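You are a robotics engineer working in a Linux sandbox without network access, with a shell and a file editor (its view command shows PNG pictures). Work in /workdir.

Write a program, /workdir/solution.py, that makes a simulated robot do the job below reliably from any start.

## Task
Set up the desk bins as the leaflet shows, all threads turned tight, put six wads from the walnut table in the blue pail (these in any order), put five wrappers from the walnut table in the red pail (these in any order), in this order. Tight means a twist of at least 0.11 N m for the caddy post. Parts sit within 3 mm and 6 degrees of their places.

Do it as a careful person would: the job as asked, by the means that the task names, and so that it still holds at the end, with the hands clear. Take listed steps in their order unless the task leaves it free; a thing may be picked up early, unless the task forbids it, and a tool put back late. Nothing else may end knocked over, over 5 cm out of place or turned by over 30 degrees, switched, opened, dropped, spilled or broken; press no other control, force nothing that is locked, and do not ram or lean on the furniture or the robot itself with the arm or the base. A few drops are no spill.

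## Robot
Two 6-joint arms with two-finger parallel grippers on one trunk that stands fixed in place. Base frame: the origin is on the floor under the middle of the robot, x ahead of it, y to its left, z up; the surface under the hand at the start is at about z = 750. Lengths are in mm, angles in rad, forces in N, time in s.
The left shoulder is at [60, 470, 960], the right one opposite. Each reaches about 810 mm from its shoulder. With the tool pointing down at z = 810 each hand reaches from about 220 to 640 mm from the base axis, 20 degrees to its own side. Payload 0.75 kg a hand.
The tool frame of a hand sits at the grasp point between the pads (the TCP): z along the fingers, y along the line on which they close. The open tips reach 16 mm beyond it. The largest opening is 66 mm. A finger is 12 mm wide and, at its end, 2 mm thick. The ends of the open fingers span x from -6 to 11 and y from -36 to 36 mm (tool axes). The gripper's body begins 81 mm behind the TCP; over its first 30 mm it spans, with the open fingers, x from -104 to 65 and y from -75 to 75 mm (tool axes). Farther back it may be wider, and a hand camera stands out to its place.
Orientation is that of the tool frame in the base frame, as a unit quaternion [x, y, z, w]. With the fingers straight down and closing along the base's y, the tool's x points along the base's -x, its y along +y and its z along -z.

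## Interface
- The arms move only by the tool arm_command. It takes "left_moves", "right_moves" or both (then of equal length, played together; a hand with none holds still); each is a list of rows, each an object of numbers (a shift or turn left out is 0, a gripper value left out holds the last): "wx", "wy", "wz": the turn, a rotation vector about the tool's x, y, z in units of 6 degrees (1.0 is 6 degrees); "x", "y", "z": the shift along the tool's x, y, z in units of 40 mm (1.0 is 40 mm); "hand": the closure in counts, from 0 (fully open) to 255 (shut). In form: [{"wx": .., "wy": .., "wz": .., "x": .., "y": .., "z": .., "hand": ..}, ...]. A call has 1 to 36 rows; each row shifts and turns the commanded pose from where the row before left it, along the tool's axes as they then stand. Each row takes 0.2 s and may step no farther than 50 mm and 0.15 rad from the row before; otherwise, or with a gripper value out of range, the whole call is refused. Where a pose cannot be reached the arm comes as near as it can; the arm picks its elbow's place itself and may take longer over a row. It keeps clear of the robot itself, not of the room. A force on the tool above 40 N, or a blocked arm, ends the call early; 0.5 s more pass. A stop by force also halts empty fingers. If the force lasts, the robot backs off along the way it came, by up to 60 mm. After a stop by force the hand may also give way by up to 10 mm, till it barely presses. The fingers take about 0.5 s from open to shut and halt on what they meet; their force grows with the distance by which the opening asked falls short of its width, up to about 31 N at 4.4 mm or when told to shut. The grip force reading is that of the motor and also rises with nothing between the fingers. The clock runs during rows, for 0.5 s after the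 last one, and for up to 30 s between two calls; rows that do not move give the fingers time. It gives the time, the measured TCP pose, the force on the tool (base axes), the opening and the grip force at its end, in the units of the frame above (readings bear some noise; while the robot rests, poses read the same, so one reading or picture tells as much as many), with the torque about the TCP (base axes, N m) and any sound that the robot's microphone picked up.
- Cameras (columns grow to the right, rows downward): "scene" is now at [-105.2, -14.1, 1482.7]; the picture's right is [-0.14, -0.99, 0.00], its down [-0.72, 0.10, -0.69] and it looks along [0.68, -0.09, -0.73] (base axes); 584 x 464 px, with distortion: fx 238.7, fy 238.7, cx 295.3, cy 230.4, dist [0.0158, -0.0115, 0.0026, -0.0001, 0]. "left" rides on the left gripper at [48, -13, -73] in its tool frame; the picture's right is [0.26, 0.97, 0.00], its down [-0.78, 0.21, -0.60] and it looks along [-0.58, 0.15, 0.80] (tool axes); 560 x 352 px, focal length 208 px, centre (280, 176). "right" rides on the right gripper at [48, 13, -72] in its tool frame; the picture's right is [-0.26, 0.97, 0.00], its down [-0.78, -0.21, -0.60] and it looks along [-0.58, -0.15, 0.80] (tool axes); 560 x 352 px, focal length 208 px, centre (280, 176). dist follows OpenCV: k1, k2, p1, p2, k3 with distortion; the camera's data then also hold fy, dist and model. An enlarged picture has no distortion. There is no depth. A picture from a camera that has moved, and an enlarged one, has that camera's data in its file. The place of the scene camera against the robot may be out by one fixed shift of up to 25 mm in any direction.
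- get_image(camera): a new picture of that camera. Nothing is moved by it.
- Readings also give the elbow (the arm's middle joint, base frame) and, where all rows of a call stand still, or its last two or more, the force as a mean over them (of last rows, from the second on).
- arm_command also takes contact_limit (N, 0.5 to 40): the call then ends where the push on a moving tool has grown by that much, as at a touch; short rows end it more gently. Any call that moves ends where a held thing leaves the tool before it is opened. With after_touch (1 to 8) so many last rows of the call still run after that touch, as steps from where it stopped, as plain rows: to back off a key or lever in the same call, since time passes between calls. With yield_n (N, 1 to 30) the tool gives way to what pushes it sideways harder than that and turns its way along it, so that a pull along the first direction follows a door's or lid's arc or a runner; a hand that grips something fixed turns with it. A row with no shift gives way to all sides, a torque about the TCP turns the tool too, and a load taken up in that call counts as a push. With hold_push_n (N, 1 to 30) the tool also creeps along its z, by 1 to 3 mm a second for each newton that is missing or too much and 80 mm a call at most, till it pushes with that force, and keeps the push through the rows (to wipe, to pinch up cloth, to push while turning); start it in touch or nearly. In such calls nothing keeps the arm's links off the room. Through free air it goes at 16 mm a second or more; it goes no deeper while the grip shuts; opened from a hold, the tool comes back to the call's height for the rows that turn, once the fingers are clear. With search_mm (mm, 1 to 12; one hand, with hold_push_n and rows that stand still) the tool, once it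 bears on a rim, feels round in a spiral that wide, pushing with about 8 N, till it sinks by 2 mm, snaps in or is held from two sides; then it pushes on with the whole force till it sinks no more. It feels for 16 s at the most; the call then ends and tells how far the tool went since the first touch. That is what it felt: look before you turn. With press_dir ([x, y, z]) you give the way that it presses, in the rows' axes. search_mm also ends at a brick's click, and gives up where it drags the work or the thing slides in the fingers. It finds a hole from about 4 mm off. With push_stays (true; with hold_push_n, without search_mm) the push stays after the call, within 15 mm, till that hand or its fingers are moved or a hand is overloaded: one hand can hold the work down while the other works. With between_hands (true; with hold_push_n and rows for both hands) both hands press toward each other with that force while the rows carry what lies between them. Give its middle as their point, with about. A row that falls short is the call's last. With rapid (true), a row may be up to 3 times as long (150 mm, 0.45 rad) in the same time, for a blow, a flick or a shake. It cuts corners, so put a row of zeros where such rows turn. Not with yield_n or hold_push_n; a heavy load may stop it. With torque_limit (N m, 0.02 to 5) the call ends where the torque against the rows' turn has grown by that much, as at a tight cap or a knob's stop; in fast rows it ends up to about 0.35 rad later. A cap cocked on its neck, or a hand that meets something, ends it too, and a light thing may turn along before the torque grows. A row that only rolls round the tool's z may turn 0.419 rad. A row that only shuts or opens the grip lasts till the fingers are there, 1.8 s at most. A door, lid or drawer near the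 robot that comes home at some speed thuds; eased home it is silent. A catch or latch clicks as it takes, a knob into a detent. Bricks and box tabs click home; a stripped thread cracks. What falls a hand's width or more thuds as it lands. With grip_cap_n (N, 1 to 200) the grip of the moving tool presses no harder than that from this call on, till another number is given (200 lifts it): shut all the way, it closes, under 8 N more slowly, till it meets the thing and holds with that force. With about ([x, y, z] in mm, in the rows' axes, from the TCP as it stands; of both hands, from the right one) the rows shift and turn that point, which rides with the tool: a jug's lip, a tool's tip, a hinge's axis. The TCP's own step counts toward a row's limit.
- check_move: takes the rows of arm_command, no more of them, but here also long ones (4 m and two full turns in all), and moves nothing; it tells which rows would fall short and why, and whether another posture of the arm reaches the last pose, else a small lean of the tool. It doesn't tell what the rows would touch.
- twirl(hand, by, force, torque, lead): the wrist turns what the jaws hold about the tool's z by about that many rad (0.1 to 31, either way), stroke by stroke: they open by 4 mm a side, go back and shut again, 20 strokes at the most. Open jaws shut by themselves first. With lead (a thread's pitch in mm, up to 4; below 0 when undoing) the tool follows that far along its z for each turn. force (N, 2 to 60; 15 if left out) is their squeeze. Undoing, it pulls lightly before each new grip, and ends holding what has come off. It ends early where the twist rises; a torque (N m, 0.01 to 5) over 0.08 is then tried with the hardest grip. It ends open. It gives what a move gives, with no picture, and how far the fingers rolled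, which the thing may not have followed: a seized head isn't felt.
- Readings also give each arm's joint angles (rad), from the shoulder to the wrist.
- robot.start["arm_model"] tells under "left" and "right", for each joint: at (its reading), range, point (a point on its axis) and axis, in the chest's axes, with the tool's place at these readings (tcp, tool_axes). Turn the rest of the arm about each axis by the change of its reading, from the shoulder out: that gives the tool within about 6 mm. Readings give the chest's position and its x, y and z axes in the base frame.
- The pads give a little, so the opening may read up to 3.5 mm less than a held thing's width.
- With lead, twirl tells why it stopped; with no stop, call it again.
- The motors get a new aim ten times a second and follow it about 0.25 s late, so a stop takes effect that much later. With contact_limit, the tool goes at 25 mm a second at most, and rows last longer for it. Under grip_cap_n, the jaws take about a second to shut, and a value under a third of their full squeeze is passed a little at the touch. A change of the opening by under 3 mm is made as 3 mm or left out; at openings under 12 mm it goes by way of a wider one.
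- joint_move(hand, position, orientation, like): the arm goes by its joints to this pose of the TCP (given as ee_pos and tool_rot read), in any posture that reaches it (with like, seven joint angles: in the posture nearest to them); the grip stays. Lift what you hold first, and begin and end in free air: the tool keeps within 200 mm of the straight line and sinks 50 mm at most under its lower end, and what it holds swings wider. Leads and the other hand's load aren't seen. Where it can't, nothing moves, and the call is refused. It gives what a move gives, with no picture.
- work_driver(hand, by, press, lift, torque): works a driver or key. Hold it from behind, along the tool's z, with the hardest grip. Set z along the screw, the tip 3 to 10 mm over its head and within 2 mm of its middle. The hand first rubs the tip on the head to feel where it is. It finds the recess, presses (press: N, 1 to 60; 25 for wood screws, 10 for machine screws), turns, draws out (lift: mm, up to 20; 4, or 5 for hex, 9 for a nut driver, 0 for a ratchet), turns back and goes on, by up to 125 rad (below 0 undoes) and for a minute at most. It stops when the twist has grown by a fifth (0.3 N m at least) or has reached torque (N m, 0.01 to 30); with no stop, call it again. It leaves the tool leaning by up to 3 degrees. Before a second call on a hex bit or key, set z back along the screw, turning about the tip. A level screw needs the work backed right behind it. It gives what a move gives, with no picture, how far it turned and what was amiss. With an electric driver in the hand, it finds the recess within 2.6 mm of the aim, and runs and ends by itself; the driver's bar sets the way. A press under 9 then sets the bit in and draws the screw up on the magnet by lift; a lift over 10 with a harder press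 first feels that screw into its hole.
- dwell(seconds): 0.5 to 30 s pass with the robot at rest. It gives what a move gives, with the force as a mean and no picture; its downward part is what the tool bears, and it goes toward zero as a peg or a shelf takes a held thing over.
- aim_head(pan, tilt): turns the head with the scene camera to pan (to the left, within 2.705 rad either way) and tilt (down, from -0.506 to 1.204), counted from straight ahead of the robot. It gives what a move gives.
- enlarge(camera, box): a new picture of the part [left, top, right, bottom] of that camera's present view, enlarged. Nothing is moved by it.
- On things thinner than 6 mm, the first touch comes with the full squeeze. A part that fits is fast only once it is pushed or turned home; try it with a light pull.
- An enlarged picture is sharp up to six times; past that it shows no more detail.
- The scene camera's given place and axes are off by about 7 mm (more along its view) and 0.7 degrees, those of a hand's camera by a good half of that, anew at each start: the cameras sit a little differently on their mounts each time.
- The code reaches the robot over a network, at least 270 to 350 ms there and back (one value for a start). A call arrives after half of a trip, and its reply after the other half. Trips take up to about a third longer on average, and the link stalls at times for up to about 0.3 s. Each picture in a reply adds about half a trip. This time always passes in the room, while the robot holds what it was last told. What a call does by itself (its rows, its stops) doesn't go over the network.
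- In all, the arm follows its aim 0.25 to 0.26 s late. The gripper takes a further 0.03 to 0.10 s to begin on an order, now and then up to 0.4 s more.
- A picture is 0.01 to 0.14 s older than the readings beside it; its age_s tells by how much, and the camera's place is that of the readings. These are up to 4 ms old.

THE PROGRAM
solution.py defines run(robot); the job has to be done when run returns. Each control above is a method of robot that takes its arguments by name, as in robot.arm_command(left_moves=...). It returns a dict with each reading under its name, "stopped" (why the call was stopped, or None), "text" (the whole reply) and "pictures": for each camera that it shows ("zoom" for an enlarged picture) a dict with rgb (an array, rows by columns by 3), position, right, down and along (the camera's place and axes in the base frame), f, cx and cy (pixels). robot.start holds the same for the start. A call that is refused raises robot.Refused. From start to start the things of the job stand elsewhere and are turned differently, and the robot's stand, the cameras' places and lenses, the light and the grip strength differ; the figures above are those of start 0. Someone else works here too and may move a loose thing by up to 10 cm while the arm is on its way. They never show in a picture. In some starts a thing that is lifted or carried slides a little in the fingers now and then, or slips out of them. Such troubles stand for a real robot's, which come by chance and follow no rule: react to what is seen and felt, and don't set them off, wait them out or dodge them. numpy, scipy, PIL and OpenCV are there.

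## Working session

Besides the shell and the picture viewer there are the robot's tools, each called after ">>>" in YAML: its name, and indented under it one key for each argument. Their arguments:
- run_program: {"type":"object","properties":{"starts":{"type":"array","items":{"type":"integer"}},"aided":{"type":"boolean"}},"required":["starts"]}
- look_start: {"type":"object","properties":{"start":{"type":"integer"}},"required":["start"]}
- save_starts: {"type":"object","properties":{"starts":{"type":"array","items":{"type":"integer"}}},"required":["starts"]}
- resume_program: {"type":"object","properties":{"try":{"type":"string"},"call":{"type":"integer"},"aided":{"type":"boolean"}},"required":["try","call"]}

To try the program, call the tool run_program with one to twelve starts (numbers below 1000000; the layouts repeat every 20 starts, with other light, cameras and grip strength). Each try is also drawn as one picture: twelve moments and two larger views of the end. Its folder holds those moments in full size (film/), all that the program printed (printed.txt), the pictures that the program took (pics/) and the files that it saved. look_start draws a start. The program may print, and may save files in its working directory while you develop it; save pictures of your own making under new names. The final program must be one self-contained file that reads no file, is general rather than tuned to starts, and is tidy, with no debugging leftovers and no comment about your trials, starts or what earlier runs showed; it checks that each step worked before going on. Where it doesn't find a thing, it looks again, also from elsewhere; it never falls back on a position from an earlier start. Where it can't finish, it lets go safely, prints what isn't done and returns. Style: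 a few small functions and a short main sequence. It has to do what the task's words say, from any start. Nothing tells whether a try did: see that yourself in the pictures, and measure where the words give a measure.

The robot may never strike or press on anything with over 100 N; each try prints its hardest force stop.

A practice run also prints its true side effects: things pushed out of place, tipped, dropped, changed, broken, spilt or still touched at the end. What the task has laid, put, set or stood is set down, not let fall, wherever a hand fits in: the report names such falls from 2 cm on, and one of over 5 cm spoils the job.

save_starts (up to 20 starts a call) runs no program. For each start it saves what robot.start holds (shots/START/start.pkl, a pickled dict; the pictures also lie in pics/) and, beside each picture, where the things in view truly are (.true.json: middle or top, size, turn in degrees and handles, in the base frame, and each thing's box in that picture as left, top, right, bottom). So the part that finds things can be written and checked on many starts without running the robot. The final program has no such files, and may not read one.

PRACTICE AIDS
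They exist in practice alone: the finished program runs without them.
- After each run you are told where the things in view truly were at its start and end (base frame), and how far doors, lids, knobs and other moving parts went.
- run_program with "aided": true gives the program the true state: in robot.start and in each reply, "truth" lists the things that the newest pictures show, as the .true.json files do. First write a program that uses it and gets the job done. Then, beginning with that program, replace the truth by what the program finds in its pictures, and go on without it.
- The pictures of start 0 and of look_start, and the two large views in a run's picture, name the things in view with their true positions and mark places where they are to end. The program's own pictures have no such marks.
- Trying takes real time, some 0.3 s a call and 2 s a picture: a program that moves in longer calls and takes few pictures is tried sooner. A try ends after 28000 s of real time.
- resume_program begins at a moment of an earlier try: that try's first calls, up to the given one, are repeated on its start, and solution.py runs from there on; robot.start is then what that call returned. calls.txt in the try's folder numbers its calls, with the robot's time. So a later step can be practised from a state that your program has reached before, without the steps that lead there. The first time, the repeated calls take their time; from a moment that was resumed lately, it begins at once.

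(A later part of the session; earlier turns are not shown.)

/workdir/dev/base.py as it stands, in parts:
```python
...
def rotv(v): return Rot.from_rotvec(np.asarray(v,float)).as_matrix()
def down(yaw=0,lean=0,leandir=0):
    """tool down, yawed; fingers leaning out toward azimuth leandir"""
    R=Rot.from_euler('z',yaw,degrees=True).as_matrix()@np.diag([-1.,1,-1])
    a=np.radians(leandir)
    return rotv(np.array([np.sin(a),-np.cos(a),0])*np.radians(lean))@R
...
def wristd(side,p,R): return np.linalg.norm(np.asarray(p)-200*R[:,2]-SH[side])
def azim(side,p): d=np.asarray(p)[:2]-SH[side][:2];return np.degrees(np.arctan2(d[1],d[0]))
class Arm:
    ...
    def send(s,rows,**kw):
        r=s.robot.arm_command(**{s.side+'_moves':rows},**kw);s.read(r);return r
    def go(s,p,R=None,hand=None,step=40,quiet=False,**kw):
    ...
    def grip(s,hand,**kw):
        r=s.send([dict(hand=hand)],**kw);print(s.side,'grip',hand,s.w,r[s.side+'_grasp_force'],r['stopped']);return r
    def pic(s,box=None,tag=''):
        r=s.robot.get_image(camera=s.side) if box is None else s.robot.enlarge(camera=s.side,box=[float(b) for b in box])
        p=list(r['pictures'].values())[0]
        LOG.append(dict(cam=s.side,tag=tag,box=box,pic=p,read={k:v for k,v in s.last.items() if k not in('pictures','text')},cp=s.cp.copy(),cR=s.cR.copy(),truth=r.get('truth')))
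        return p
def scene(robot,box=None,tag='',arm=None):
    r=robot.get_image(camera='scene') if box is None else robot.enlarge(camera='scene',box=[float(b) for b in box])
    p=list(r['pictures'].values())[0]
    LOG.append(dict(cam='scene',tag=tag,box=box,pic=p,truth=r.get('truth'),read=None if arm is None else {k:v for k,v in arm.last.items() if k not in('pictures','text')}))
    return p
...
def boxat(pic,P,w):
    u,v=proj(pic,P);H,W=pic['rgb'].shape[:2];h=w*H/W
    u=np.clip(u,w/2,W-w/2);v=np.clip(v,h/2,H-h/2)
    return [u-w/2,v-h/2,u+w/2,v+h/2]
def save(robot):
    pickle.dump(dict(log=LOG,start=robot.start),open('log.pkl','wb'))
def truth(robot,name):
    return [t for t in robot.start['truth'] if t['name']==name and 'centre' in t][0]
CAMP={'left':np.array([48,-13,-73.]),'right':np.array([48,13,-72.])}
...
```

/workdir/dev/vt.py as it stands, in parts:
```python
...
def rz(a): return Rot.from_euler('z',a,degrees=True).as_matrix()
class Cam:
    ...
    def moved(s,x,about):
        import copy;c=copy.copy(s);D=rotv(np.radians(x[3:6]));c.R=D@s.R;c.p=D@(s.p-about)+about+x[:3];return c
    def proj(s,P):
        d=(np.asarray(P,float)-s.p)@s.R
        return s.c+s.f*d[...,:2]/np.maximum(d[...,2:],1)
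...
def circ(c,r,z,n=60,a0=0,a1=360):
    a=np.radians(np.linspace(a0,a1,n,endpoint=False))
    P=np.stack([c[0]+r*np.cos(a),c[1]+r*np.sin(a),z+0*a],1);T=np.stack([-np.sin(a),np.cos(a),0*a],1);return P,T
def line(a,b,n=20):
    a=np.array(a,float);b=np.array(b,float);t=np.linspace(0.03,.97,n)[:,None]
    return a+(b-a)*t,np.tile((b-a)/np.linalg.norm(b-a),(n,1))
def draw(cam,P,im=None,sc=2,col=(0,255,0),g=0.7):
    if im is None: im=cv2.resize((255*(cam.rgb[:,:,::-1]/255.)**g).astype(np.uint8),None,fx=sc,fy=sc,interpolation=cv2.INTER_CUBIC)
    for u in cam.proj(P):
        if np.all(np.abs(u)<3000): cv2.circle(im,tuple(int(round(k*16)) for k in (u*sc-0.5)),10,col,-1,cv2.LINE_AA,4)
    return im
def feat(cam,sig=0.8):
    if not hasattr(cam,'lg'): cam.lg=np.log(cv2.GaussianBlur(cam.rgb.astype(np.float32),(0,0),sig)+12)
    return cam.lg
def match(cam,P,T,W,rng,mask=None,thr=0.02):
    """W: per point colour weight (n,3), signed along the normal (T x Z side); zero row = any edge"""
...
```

View /tmp/m.png

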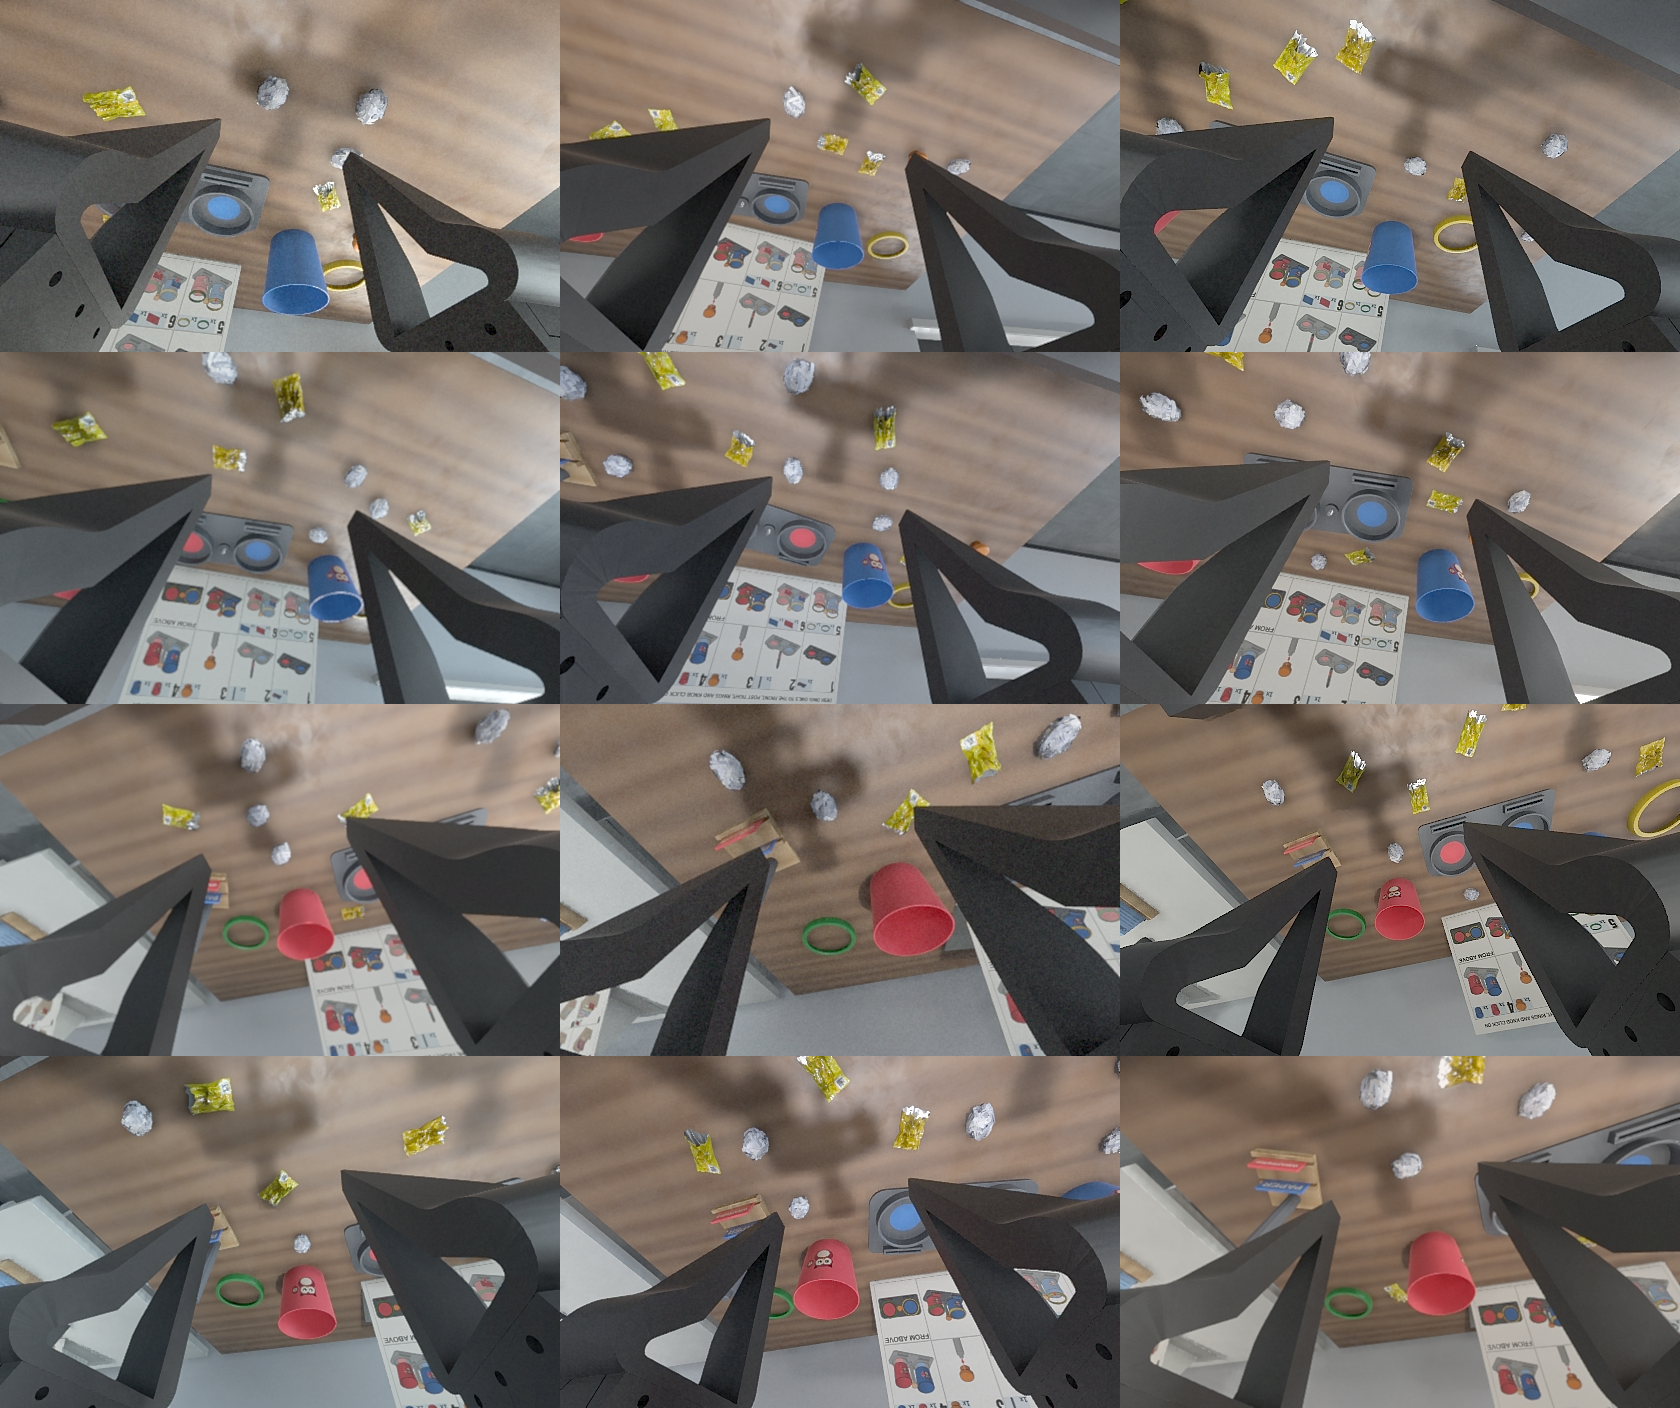

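```bash
cd /workdir; cat > dev/fitcaddy.py <<'E'
import sys;sys.path.insert(0,'/workdir/dev')
from vt import *
names=['t','a','b','ro','ri','rd','sx','sy','sl','sw','sz','br','bz','st','sr','hw','yf','yb','hz','rb']
m0=np.array([8,80,14,57,52,30,80,-62.7,40,7,22,13,16,30,3,2.5,-73,74,20,57])
def model(m,eye,R,o):
    t,a,b,ro,ri,rd,sx,sy,sl,sw,sz,br,bz,st,sr,hw,yf,yb,hz,rb=m
    E=[]
    def add(pt,w,tag): E.append((pt[0],pt[1],np.tile(w,(len(pt[0]),1)),[tag]*len(pt[0])))
    wood=np.array([1,0,-1.]);z0=np.zeros(3)
    C=[(-132,yf),(132,yf)],[(150,-56),(150,56)],[(132,yb),(-132,yb)],[(-150,56),(-150,-56)]
    for (p,q),nrm in zip(C,[(0,-1),(1,0),(0,1),(-1,0)]):
        facing=np.dot(eye[:2]-np.array([nrm[0]*150,nrm[1]*74]),nrm)>0
        z=0 if facing else t
        add(line((*p,z),(*q,z),30),wood,'out')
    for sg,w in((1,[-1,1,0]),(-1,[1,0,-1])):
        add(circ((sg*a,b),rd,t+0.2),np.array(w,float),'disc')
        add(circ((sg*a,b),ro,30),z0,'ro')
        for y in(-sw,sw,-hw,hw): add(line((sg*sx-33,sy+y,sz if abs(y)==sw else hz),(sg*sx+33,sy+y,sz if abs(y)==sw else hz),8),z0,'slot')
        for x in(-sl,sl): add(line((sg*sx+x,sy-sw,sz),(sg*sx+x,sy+sw,sz),4),z0,'slot')
    add(circ((0,b),br,bz,20),z0,'boss');add(circ((0,b),sr,st,10),z0,'stud')
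    P,T,W=[np.vstack([e[k] for e in E]) for k in range(3)]
    return P@R.T+o,T@R.T,W,np.concatenate([e[3] for e in E])
def visible(P,eye,m,R,o):
    P=(P-o)@R;ok=np.ones(len(P),bool)
    for s in np.linspace(0.03,1,25):
        Q=P+(eye-P)*(np.maximum(30-P[:,2:],0)*s/(eye[2]-P[:,2:]))
        for sg in(-1,1):
            r=np.hypot(Q[:,0]-sg*m[1],Q[:,1]-m[2]);ok&=~((r>m[4]-1)&(r<m[3]+1)&(P[:,2]<29))
    return ok
def fmask(cam,side):
    if side=='scene': return None
    m=np.zeros(cam.rgb.shape[:2],np.uint8)
    for poly in ([(-10,215),(205,138),(222,165),(190,360),(-10,360)],[(336,100),(570,95),(570,360),(410,360),(334,140)]):
        p=np.array(poly,float)
        if side=='left': p[:,0]=560-p[:,0]
        p=(p-[280,176])*cam.f/208.5+cam.c
        cv2.fillPoly(m,[p.round().astype(np.int32)],1)
    return m>0
def fitpose(cams,side,m,R,o,x=None,sched=((14,0),(10,0),(6,0),(4,0),(3,1),(2,1),(1.5,1))):
    x=np.zeros(6) if x is None else x
    for c in cams: feat(c)
    for rng,allE in sched:
        eye=(cams[0].moved(x,o).p-o)@R
        P,T,W,tag=model(m,eye,R,o);vis=visible(P,eye,m,R,o)
        if not allE: vis&=np.isin(tag,['disc','out'])
        M=[]
        for c in cams:
            q,n,ok,b=match(c.moved(x,o),P,T,W,rng*max(1,c.f/400 if side!='scene' else c.f/2300),fmask(c,side),0.04);M.append((q,n,ok&vis))
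        def res(x): return np.concatenate([((c.moved(x,o).proj(P)-q)*n).sum(1)[ok] for c,(q,n,ok) in zip(cams,M)]+[x*[.03,.03,.03,.1,.1,.1]])
        r=least_squares(res,x,loss='cauchy',f_scale=max(0.4,rng/5));x=r.x
    return x,(abs(r.fun[:-6])<0.7).sum(),len(r.fun)-6,np.median(abs(r.fun))
if __name__=='__main__':
    D=pickle.load(open('/workdir/runs/004_start0/log.pkl','rb'));L=D['log']
    R=rz(-88);o=np.array([580,-99,750.])
    groups=[('scene',[1,2,3,4])]+[('right',[i,i+1]) for i in(22,24,26,28)]
    G=[(s,[Cam(L[i]['pic']) for i in idx]) for s,idx in groups]
    X=[]
    for s,cams in G:
        r=fitpose(cams[:1],s,m0,R,o,np.array([.85,6,-14,-.59,0,.28]) if s=='scene' else None);X.append(r[0]);print(r)
    m=m0.copy();nm=len(m)
    for it,rng in enumerate([4,3,3,2,2,1.5]):
        M=[]
        for (s,cams),x in zip(G,X):
            eye=(cams[0].moved(x,o).p-o)@R
            P,T,W,tag=model(m,eye,R,o);vis=visible(P,eye,m,R,o);MM=[]
            for c in cams:
                feat(c);q,n,ok,b=match(c.moved(x,o),P,T,W,rng*max(1,c.f/(2000 if s=='scene' else 400)),fmask(c,s),0.03);MM.append((q,n,ok&vis))
            M.append((eye,MM))
        def res(v):
            out=[(v[:nm]-m0)*0.2]
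            for k,((s,cams),(eye,MM)) in enumerate(zip(G,M)):
                P=model(v[:nm],eye,R,o)[0]
                out+=[((c.moved(v[nm+6*k:nm+6*k+6],o).proj(P)-q)*n).sum(1)[ok] for c,(q,n,ok) in zip(cams,MM)]
            return np.concatenate(out)
        r=least_squares(res,np.r_[m,np.ravel(X)],loss='cauchy',f_scale=0.5,max_nfev=15);m=r.x[:nm];X=r.x[nm:].reshape(-1,6)
        print(dict(zip(names,m.round(1).tolist())),np.median(abs(r.fun)))
    print(X.round(2))
    ims=[]
    for (s,cams),x,(eye,_) in zip(G,X,M):
        P=model(m,eye,R,o)[0];P=P[visible(P,eye,m,R,o)]
        if s!='scene': ims.append(draw(cams[1].moved(x,o),P,sc=1.5))
    cv2.imwrite('/tmp/m.png',np.vstack([np.hstack(ims[:2]),np.hstack(ims[2:])]))
E
python3 dev/fitcaddy.py
```

```text
(array([  0.67587584,   5.88639842, -14.4989904 ,  -0.67643689,
         0.18651462,   0.26915522]), np.int64(220), 232, np.float64(0.108788324906268))
(array([-0.36435848,  5.74817103, -0.79553659,  2.09657415,  1.51495177,
       -2.53760202]), np.int64(133), 137, np.float64(0.1658001632413707))
(array([-1.20205908,  2.45743187,  0.53148513,  2.67955162,  2.21701035,
       -0.64726276]), np.int64(73), 76, np.float64(0.10746917512684748))
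(array([ 4.95323269,  0.85351535, -0.20689646,  2.20897261,  1.81555992,
       -2.46109269]), np.int64(66), 71, np.float64(0.15810122719975173))
(array([ 6.11241295,  3.7034568 , -1.64625986,  0.70347554,  1.74790373,
       -2.9461943 ]), np.int64(59), 63, np.float64(0.10796889463827598))
{'t': 8.5, 'a': 80.2, 'b': 13.6, 'ro': 57.1, 'ri': 52.0, 'rd': 30.3, 'sx': 80.4, 'sy': -63.3, 'sl': 40.2, 'sw': 6.2, 'sz': 21.1, 'br': 12.8, 'bz': 15.7, 'st': 30.2, 'sr': 3.1, 'hw': 1.7, 'yf': -73.4, 'yb': 72.9, 'hz': 19.1, 'rb': 57.0} 0.29175227636705997
{'t': 8.5, 'a': 80.2, 'b': 14.3, 'ro': 57.1, 'ri': 52.0, 'rd': 30.3, 'sx': 80.3, 'sy': -62.8, 'sl': 40.2, 'sw': 6.0, 'sz': 21.0, 'br': 12.8, 'bz': 15.8, 'st': 30.4, 'sr': 3.1, 'hw': 1.8, 'yf': -72.7, 'yb': 73.6, 'hz': 19.1, 'rb': 57.0} 0.29355100635578324
{'t': 8.5, 'a': 80.2, 'b': 14.3, 'ro': 57.1, 'ri': 52.0, 'rd': 30.3, 'sx': 80.4, 'sy': -63.4, 'sl': 40.1, 'sw': 5.2, 'sz': 20.8, 'br': 12.8, 'bz': 15.7, 'st': 30.4, 'sr': 3.1, 'hw': 1.4, 'yf': -72.7, 'yb': 73.6, 'hz': 20.2, 'rb': 57.0} 0.2869402453129414
{'t': 8.5, 'a': 80.2, 'b': 14.6, 'ro': 57.1, 'ri': 52.0, 'rd': 30.3, 'sx': 80.3, 'sy': -63.3, 'sl': 40.1, 'sw': 5.2, 'sz': 21.0, 'br': 12.8, 'bz': 15.7, 'st': 30.5, 'sr': 3.1, 'hw': 1.4, 'yf': -72.4, 'yb': 73.9, 'hz': 20.5, 'rb': 57.0} 0.22264445097742128
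{'t': 8.5, 'a': 80.2, 'b': 14.4, 'ro': 57.1, 'ri': 52.0, 'rd': 30.3, 'sx': 80.3, 'sy': -63.5, 'sl': 40.1, 'sw': 5.1, 'sz': 21.1, 'br': 12.8, 'bz': 15.7, 'st': 30.4, 'sr': 3.1, 'hw': 1.0, 'yf': -72.5, 'yb': 73.7, 'hz': 21.1, 'rb': 57.0} 0.2365580275879618
{'t': 8.5, 'a': 80.2, 'b': 14.6, 'ro': 57.1, 'ri': 52.0, 'rd': 30.3, 'sx': 80.3, 'sy': -63.4, 'sl': 40.1, 'sw': 5.2, 'sz': 21.1, 'br': 12.8, 'bz': 15.7, 'st': 30.5, 'sr': 3.0, 'hw': 0.7, 'yf': -72.4, 'yb': 73.8, 'hz': 21.3, 'rb': 57.0} 0.19661507953163238
[[  0.28   6.12 -13.44  -0.58   0.04   0.28]
 [ -0.06   5.72  -0.5    2.22   1.08  -2.47]
 [ -0.76   2.53   1.72   2.8    1.13  -0.93]
 [  5.69   0.2    0.39   2.29   0.56  -2.59]
 [  6.2    3.42   2.42   2.29   0.76  -3.19]]
```

View /tmp/m.png

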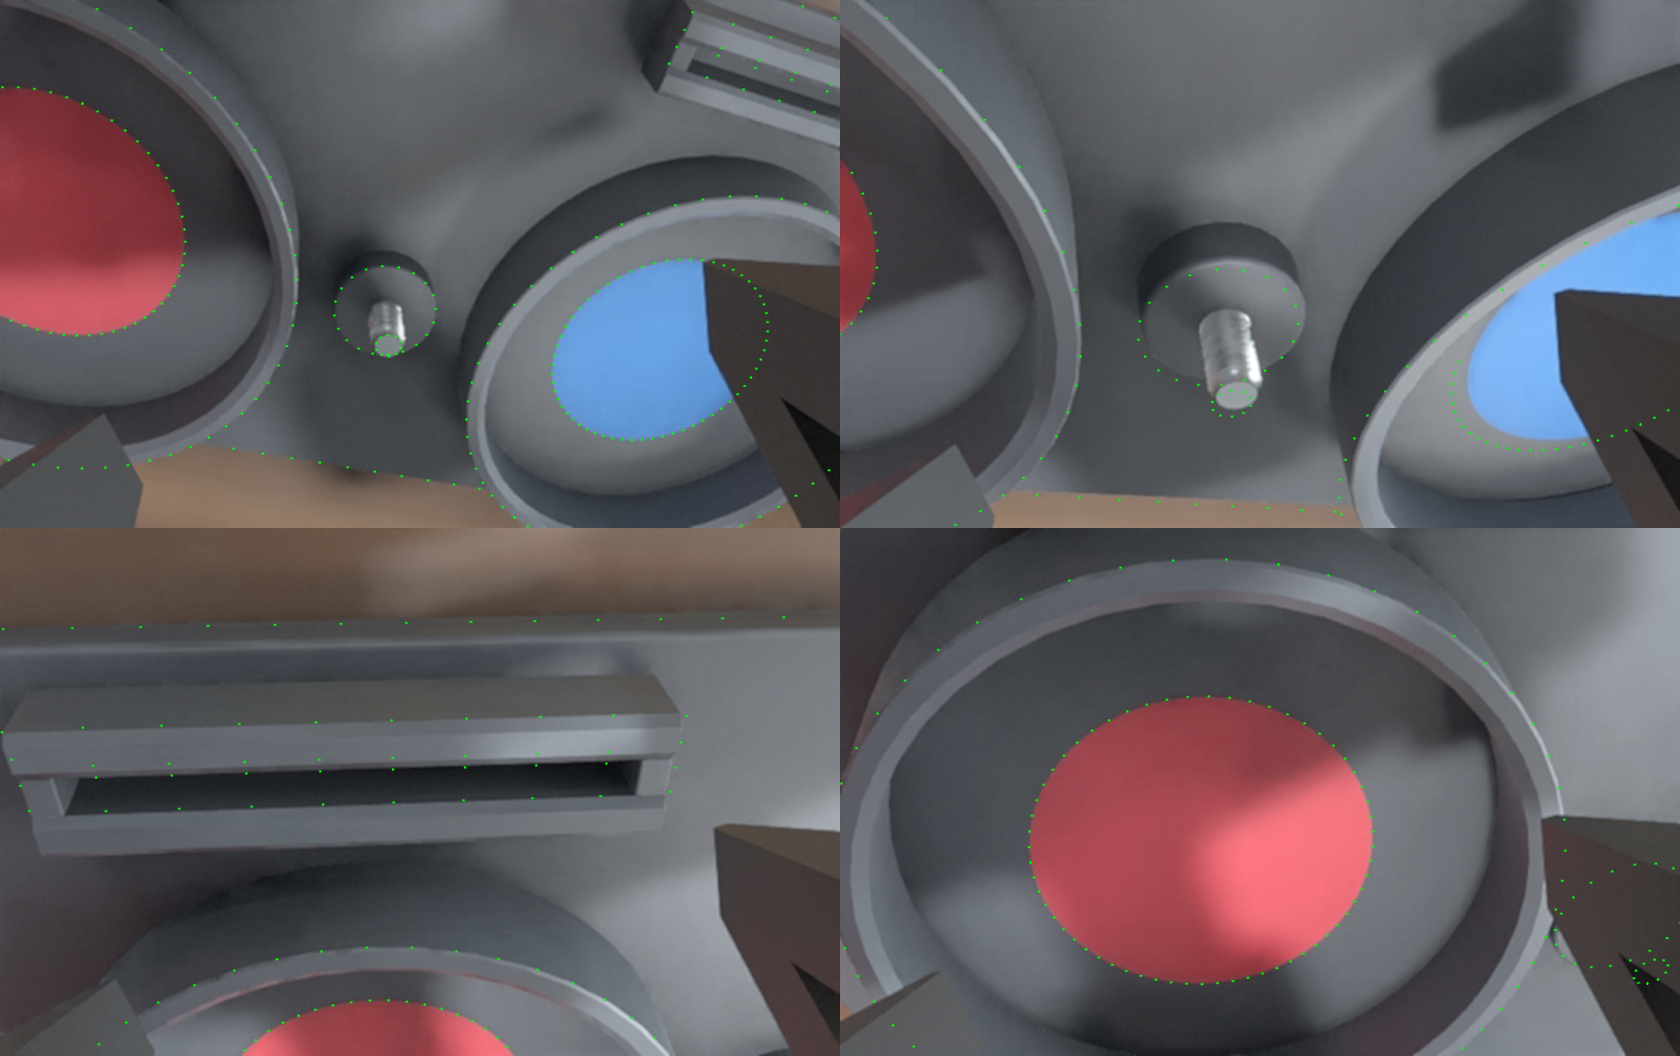

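```bash
cd /workdir; cat > dev/kin.py <<'E'
class Kin:
    def __init__(s,start,side):
        m=start['arm_model'][side];s.side=side;s.j=[0,1,3,4,5,6];ch=np.array([0,0,960.])
        s.q0=np.array(m['at'])[s.j];s.lim=np.array(m['range'])[s.j];s.pt=np.array(m['point'])[s.j]+ch
        s.ax=np.array(m['axis'])[s.j];s.ax/=np.linalg.norm(s.ax,axis=1)[:,None]
        s.p0=np.array(m['tcp'])+ch;s.R0=Rot.from_matrix(np.array(m['tool_axes']).T).as_matrix()
    def fk(s,q,full=False):
        R=np.eye(3);t=np.zeros(3);A=[];P=[]
        for k in range(6):
            A.append(R@s.ax[k]);P.append(R@s.pt[k]+t)
            D=rotv(s.ax[k]*(q[k]-s.q0[k]));t=t+R@(s.pt[k]-D@s.pt[k]);R=R@D
        p=R@s.p0+t;R=R@s.R0
        return (p,R,np.array(A),np.array(P)) if full else (p,R)
    def ik(s,p,R,q):
        q=np.array(q,float)
        for it in range(60):
            p1,R1,A,P=s.fk(q,True)
            e=np.r_[p-p1,200*Rot.from_matrix(R@R1.T).as_rotvec()]
            if np.linalg.norm(e)<0.05: return q
            J=np.vstack([np.cross(A,p1-P).T,200*A.T])
            d=np.linalg.solve(J.T@J+25*np.eye(6),J.T@e);d*=min(1,0.3/abs(d).max());q=np.clip(q+d,s.lim[:,0]+.05,s.lim[:,1]-.05)
        return None
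E
cat > dev/e3.py <<'E'
def run(robot):
    A={k:Arm(robot,k) for k in('left','right')}
    A['left'].go([300,500,1080],down());A['right'].go([300,-560,1080],down())
    robot.aim_head(pan=0,tilt=0.85)
    S=scene(robot);c=np.array(truth(robot,'bin caddy')['centre'])
    scene(robot,boxat(S,c,120),'caddy')
    rng=np.random.default_rng(1)
    for side,sg in(('right',-1),('left',1)):
        a=A[side];K=Kin(robot.start,side);n=0
        while n<36:
            p=np.array([rng.uniform(250,560),c[1]+sg*rng.uniform(-50,380),rng.uniform(940,1060)])
            if n%3==0: p=np.array([rng.uniform(300,500),c[1]+sg*rng.uniform(-50,150),rng.uniform(910,960)])
            R=down(rng.uniform(-180,180),rng.uniform(0,35),rng.uniform(-180,180) if rng.random()<.4 else azim(side,p))
            d=(c-(p+R@CAMP[side]))@R;d/=np.linalg.norm(d)
            cam=np.array([[-sg*-.256,.9666,0],[-.7755,sg*.2055,-.597],[-.5772,sg*.153,.802]])@d
            u,v=280+208*cam[0]/cam[2],176+208*cam[1]/cam[2]
            if cam[2]<0 or not(190<u<370 and 45<v<105) or wristd(side,p,R)>590: continue
            ok=True;q=a.q[K.j]
            rv=Rot.from_matrix(R@a.cR.T).as_rotvec()
            for t in np.linspace(.1,1,10):
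                q=K.ik(a.cp+(p-a.cp)*t,rotv(rv*t)@a.cR,q)
                if q is None or q[4]<0.4: ok=False;break
            if not ok: continue
            a.go(p,R,quiet=True);a.send([{}]*4);im=a.pic(tag='cal');a.send([{}]);a.pic(boxat(im,c,np.clip(420*208/np.linalg.norm(c-im['position']),120,400)),tag='calz');n+=1
            if n%6==0:
                for d in([15,15,15],[-15,-15,-15]):
                    a.go(p+np.array(d)*[1,sg,1]*0.7-[0,0,0],R@rotv(np.array(d)/120),quiet=True);a.go(p,R,quiet=True);a.send([{}]*4);im=a.pic(tag='cal');a.pic(boxat(im,c,np.clip(420*208/np.linalg.norm(c-im['position']),120,400)),tag='calz')
        a.go([a.cp[0]-30,a.cp[1]+sg*60,1020]);
        robot.joint_move(hand=side,position=[300,sg*450,1000],orientation=[0,1,0,0]);a.send([{}]);a.cp=a.p.copy();a.cR=a.R.copy()
        a.go([330,sg*400,900],down())
        for h in(0,60,120,180,255):
            a.grip(h);a.send([{}]*2);a.pic(tag='finger');a.pic([180,80,380,205],tag='fingerz')
        a.go([300,sg*500,1050],down(),hand=0)
    save(robot)
E
cat dev/base.py dev/kin.py dev/e3.py > solution.py
```

```text
(no output)
```

>>> run_program:
  starts: [13,9]
  aided: true

```text
start 13: the program ran to its end; ended at 675 s after 535 calls; force stops 0; side effects: none; picture: runs/005_start13/film.png
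truly, at the start (base frame, mm): bin caddy middle [532.0, -54.0, 765.0], turned -92.0 degrees; blue pail middle [544.0, 191.0, 810.0], turned -90.0 degrees; blue sign middle [408.0, -463.0, 779.0], turned -107.0 degrees; red pail middle [613.0, -331.0, 810.0], turned -99.0 degrees; red sign middle [374.0, -453.0, 779.0], turned -107.0 degrees; caddy post middle [441.0, -473.0, 834.0], turned 73.0 degrees; carrying knob middle [434.0, 273.0, 767.0], turned -155.0 degrees; yellow pail ring middle [622.0, 403.0, 758.0], turned 112.0 degrees; green pail ring middle [682.0, -524.0, 758.0], turned 27.0 degrees; wad middle [319.0, 50.0, 762.0], turned -96.0 degrees; wad middle [669.0, 135.0, 762.0], turned -44.0 degrees; wad middle [673.0, -120.0, 763.0], turned -150.0 degrees; wad middle [301.0, 278.0, 761.0], turned 54.0 degrees; wad middle [403.0, -160.0, 763.0], turned -16.0 degrees; wad middle [390.0, 16.0, 763.0], turned -7.0 degrees; wrapper middle [324.0, -218.0, 759.0], turned 81.0 degrees
truly, at the end (base frame, mm): bin caddy middle [532.0, -54.0, 765.0], turned -92.0 degrees; blue pail middle [544.0, 191.0, 810.0], turned -90.0 degrees; blue sign middle [408.0, -463.0, 779.0], turned -107.0 degrees; red pail middle [613.0, -331.0, 810.0], turned -99.0 degrees; red sign middle [374.0, -453.0, 779.0], turned -107.0 degrees; caddy post middle [441.0, -473.0, 834.0], turned 73.0 degrees; carrying knob middle [434.0, 273.0, 767.0], turned -155.0 degrees; yellow pail ring middle [622.0, 403.0, 758.0], turned 112.0 degrees; green pail ring middle [682.0, -524.0, 758.0], turned 27.0 degrees; wad middle [319.0, 50.0, 762.0], turned -96.0 degrees; wad middle [669.0, 135.0, 762.0], turned -44.0 degrees; wad middle [673.0, -120.0, 763.0], turned -150.0 degrees; wad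 middle [301.0, 278.0, 761.0], turned 54.0 degrees; wad middle [403.0, -160.0, 763.0], turned -16.0 degrees; wad middle [390.0, 16.0, 763.0], turned -7.0 degrees; wrapper middle [324.0, -218.0, 759.0], turned 81.0 degrees
left 11 cmd [ 300.  500. 1080.] err [-0.8  0.  -1.1] rot [-0.9  0.2  0.2] None F [ 1.5  0.7 -1.4] w 66.0 t 2.9 []
right 10 cmd [ 300. -560. 1080.] err [-0.9  1.2 -4. ] rot [ 0.8  0.5 -0.2] None F [-2.1 -0.3 -3.1] w 66.0 t 5.8 []
right 2 cmd [ 381.  -192.8 1020. ] err [ 1.6 -0.5 -4.8] rot [-0.  -0.1  0.3] None F [4.5 2.9 0.3] w 66.0 t 316.9 []
right 3 cmd [ 330. -400.  900.] err [-1.7 -1.8  2.6] rot [-0.3  0.1  0.1] None F [ 1.1 -0.7  1.8] w 66.0 t 321.2 []
right grip 0 66.0 0.1 None
right grip 60 50.0 0.0 None
right grip 120 35.0 0.1 None
right grip 180 19.0 0.1 None
right grip 255 0.0 25.2 None
right 5 cmd [ 300. -500. 1050.] err [-1.3 -0.3 -4.1] rot [-0.2  1.3  0.2] None F [ 0.2  0.5 -1.9] w 66.0 t 341.1 []
left 2 cmd [ 393.5   83.1 1020. ] err [-1.1 -3.7 -6.2] rot [ 0.8  0.7 -0.2] None F [ 3.7 -5.4  0.2] w 66.0 t 650.4 []
left 3 cmd [330. 400. 900.] err [ 0.3 -0.7  3.7] rot [ 0.  -0.3 -0.1] None F [0.7 0.5 1.7] w 66.0 t 654.9 []
left grip 0 66.0 0.1 None
left grip 60 50.0 0.0 None
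left grip 120 35.0 0.0 None
left grip 180 19.0 0.0 None
left grip 255 0.0 25.6 None
left 5 cmd [ 300.  500. 1050.] err [-3.   0.7 -3.4] rot [-0.5  0.5  0. ] None F [ 0.2  0.3 -1.9] w 65.6 t 674.8 []

start 9: the program ran to its end; ended at 678 s after 535 calls; force stops 0; side effects: none; picture: runs/005_start9/film.png
truly, at the start (base frame, mm): bin caddy middle [536.0, -60.0, 765.0], turned -90.0 degrees; blue pail middle [635.0, 189.0, 810.0], turned -104.0 degrees; blue sign middle [433.0, -468.0, 779.0], turned -95.0 degrees; red pail middle [517.0, -298.0, 810.0], turned -180.0 degrees; red sign middle [398.0, -465.0, 779.0], turned -95.0 degrees; caddy post middle [468.0, -471.0, 834.0], turned 85.0 degrees; carrying knob middle [425.0, 330.0, 767.0], turned -28.0 degrees; yellow pail ring middle [674.0, 392.0, 758.0], turned 171.0 degrees; green pail ring middle [719.0, -498.0, 758.0], turned -17.0 degrees; wad middle [419.0, -94.0, 763.0], turned -126.0 degrees; wad middle [299.0, 84.0, 761.0], turned 179.0 degrees; wad middle [252.0, -340.0, 763.0], turned 121.0 degrees; wad middle [481.0, -569.0, 762.0], turned -80.0 degrees; wad middle [316.0, -4.0, 762.0], turned -74.0 degrees; wad middle [412.0, 20.0, 763.0], turned -158.0 degrees; wrapper middle [384.0, -199.0, 760.0], turned 1.0 degrees
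truly, at the end (base frame, mm): bin caddy middle [536.0, -60.0, 765.0], turned -90.0 degrees; blue pail middle [635.0, 189.0, 810.0], turned -104.0 degrees; blue sign middle [433.0, -468.0, 779.0], turned -95.0 degrees; red pail middle [517.0, -298.0, 810.0], turned -180.0 degrees; red sign middle [398.0, -465.0, 779.0], turned -95.0 degrees; caddy post middle [468.0, -471.0, 834.0], turned 85.0 degrees; carrying knob middle [425.0, 330.0, 767.0], turned -28.0 degrees; yellow pail ring middle [674.0, 392.0, 758.0], turned 171.0 degrees; green pail ring middle [719.0, -498.0, 758.0], turned -17.0 degrees; wad middle [419.0, -94.0, 763.0], turned -126.0 degrees; blue pail top [635.0, 189.0, 754.0], turned -104.0 degrees; wad middle [299.0, 84.0, 761.0], turned 179.0 degrees; wad middle [252.0, -340.0, 763.0], turned 121.0 degrees; wad middle [481.0, -569.0, 762.0], turned -80.0 degrees; wad middle [316.0, -4.0, 762.0], turned -74.0 degrees; wad middle [412.0, 20.0, 763.0], turned -158.0 degrees
left 13 cmd [ 300.  500. 1080.] err [-1.5  2.  -7.2] rot [-1.   1.   0.1] None F [ 0.1  1.  -1.8] w 66.0 t 3.4 []
right 9 cmd [ 300. -560. 1080.] err [-2.1  0.  -0.2] rot [0.7 0.  0. ] None F [-0.2 -0.5  1.6] w 66.0 t 6.1 []
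right 2 cmd [ 479.6 -187.1  964.5] err [ 3.2 -5.5  3.8] rot [5.4 0.8 0.5] None F [-3.2 -3.3  0.3] w 66.0 t 264.6 ['right hand out of reach, approached as far as the arm can: row 2 (row 2: joint 6 at its end (1 is at the shoulder); short by 9.0 mm and 0.105 rad)']
right 2 cmd [ 465.3 -268.6 1020. ] err [ 4.3  1.8 -4.8] rot [-0.3  0.7 -0.4] None F [4.9 1.7 0.9] w 66.0 t 323.5 []
right 3 cmd [ 330. -400.  900.] err [ 0.4 -1.6  5.5] rot [ 0.2 -0.3 -0.5] None F [1.2 0.1 1.1] w 66.0 t 327.8 []
right grip 0 66.0 0.0 None
right grip 60 49.9 0.0 None
right grip 120 35.0 0.0 None
right grip 180 19.0 0.1 None
right grip 255 0.0 22.7 None
right 5 cmd [ 300. -500. 1050.] err [-3.9  0.2 -4.1] rot [-0.2  0.8 -0.3] None F [ 0.5  0.7 -1.3] w 65.5 t 348.1 []
left 2 cmd [ 393.5   77.1 1020. ] err [-0.5 -2.2 -6.2] rot [ 0.4  0.2 -0.1] None F [ 2.4 -5.9  1.6] w 66.0 t 652.8 []
left 3 cmd [330. 400. 900.] err [-1.2  0.2  4.5] rot [ 0.  -0.2 -0.1] None F [0.6 0.6 1.8] w 66.0 t 657.6 []
left grip 0 66.0 0.0 None
left grip 60 49.9 0.1 None
left grip 120 35.0 0.1 None
left grip 180 19.0 0.1 None
left grip 255 0.0 22.1 None
left 5 cmd [ 300.  500. 1050.] err [-3.2  0.3 -4.8] rot [-0.5  0.6  0.1] None F [ 0.2  0.3 -2. ] w 66.0 t 677.8 []
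```

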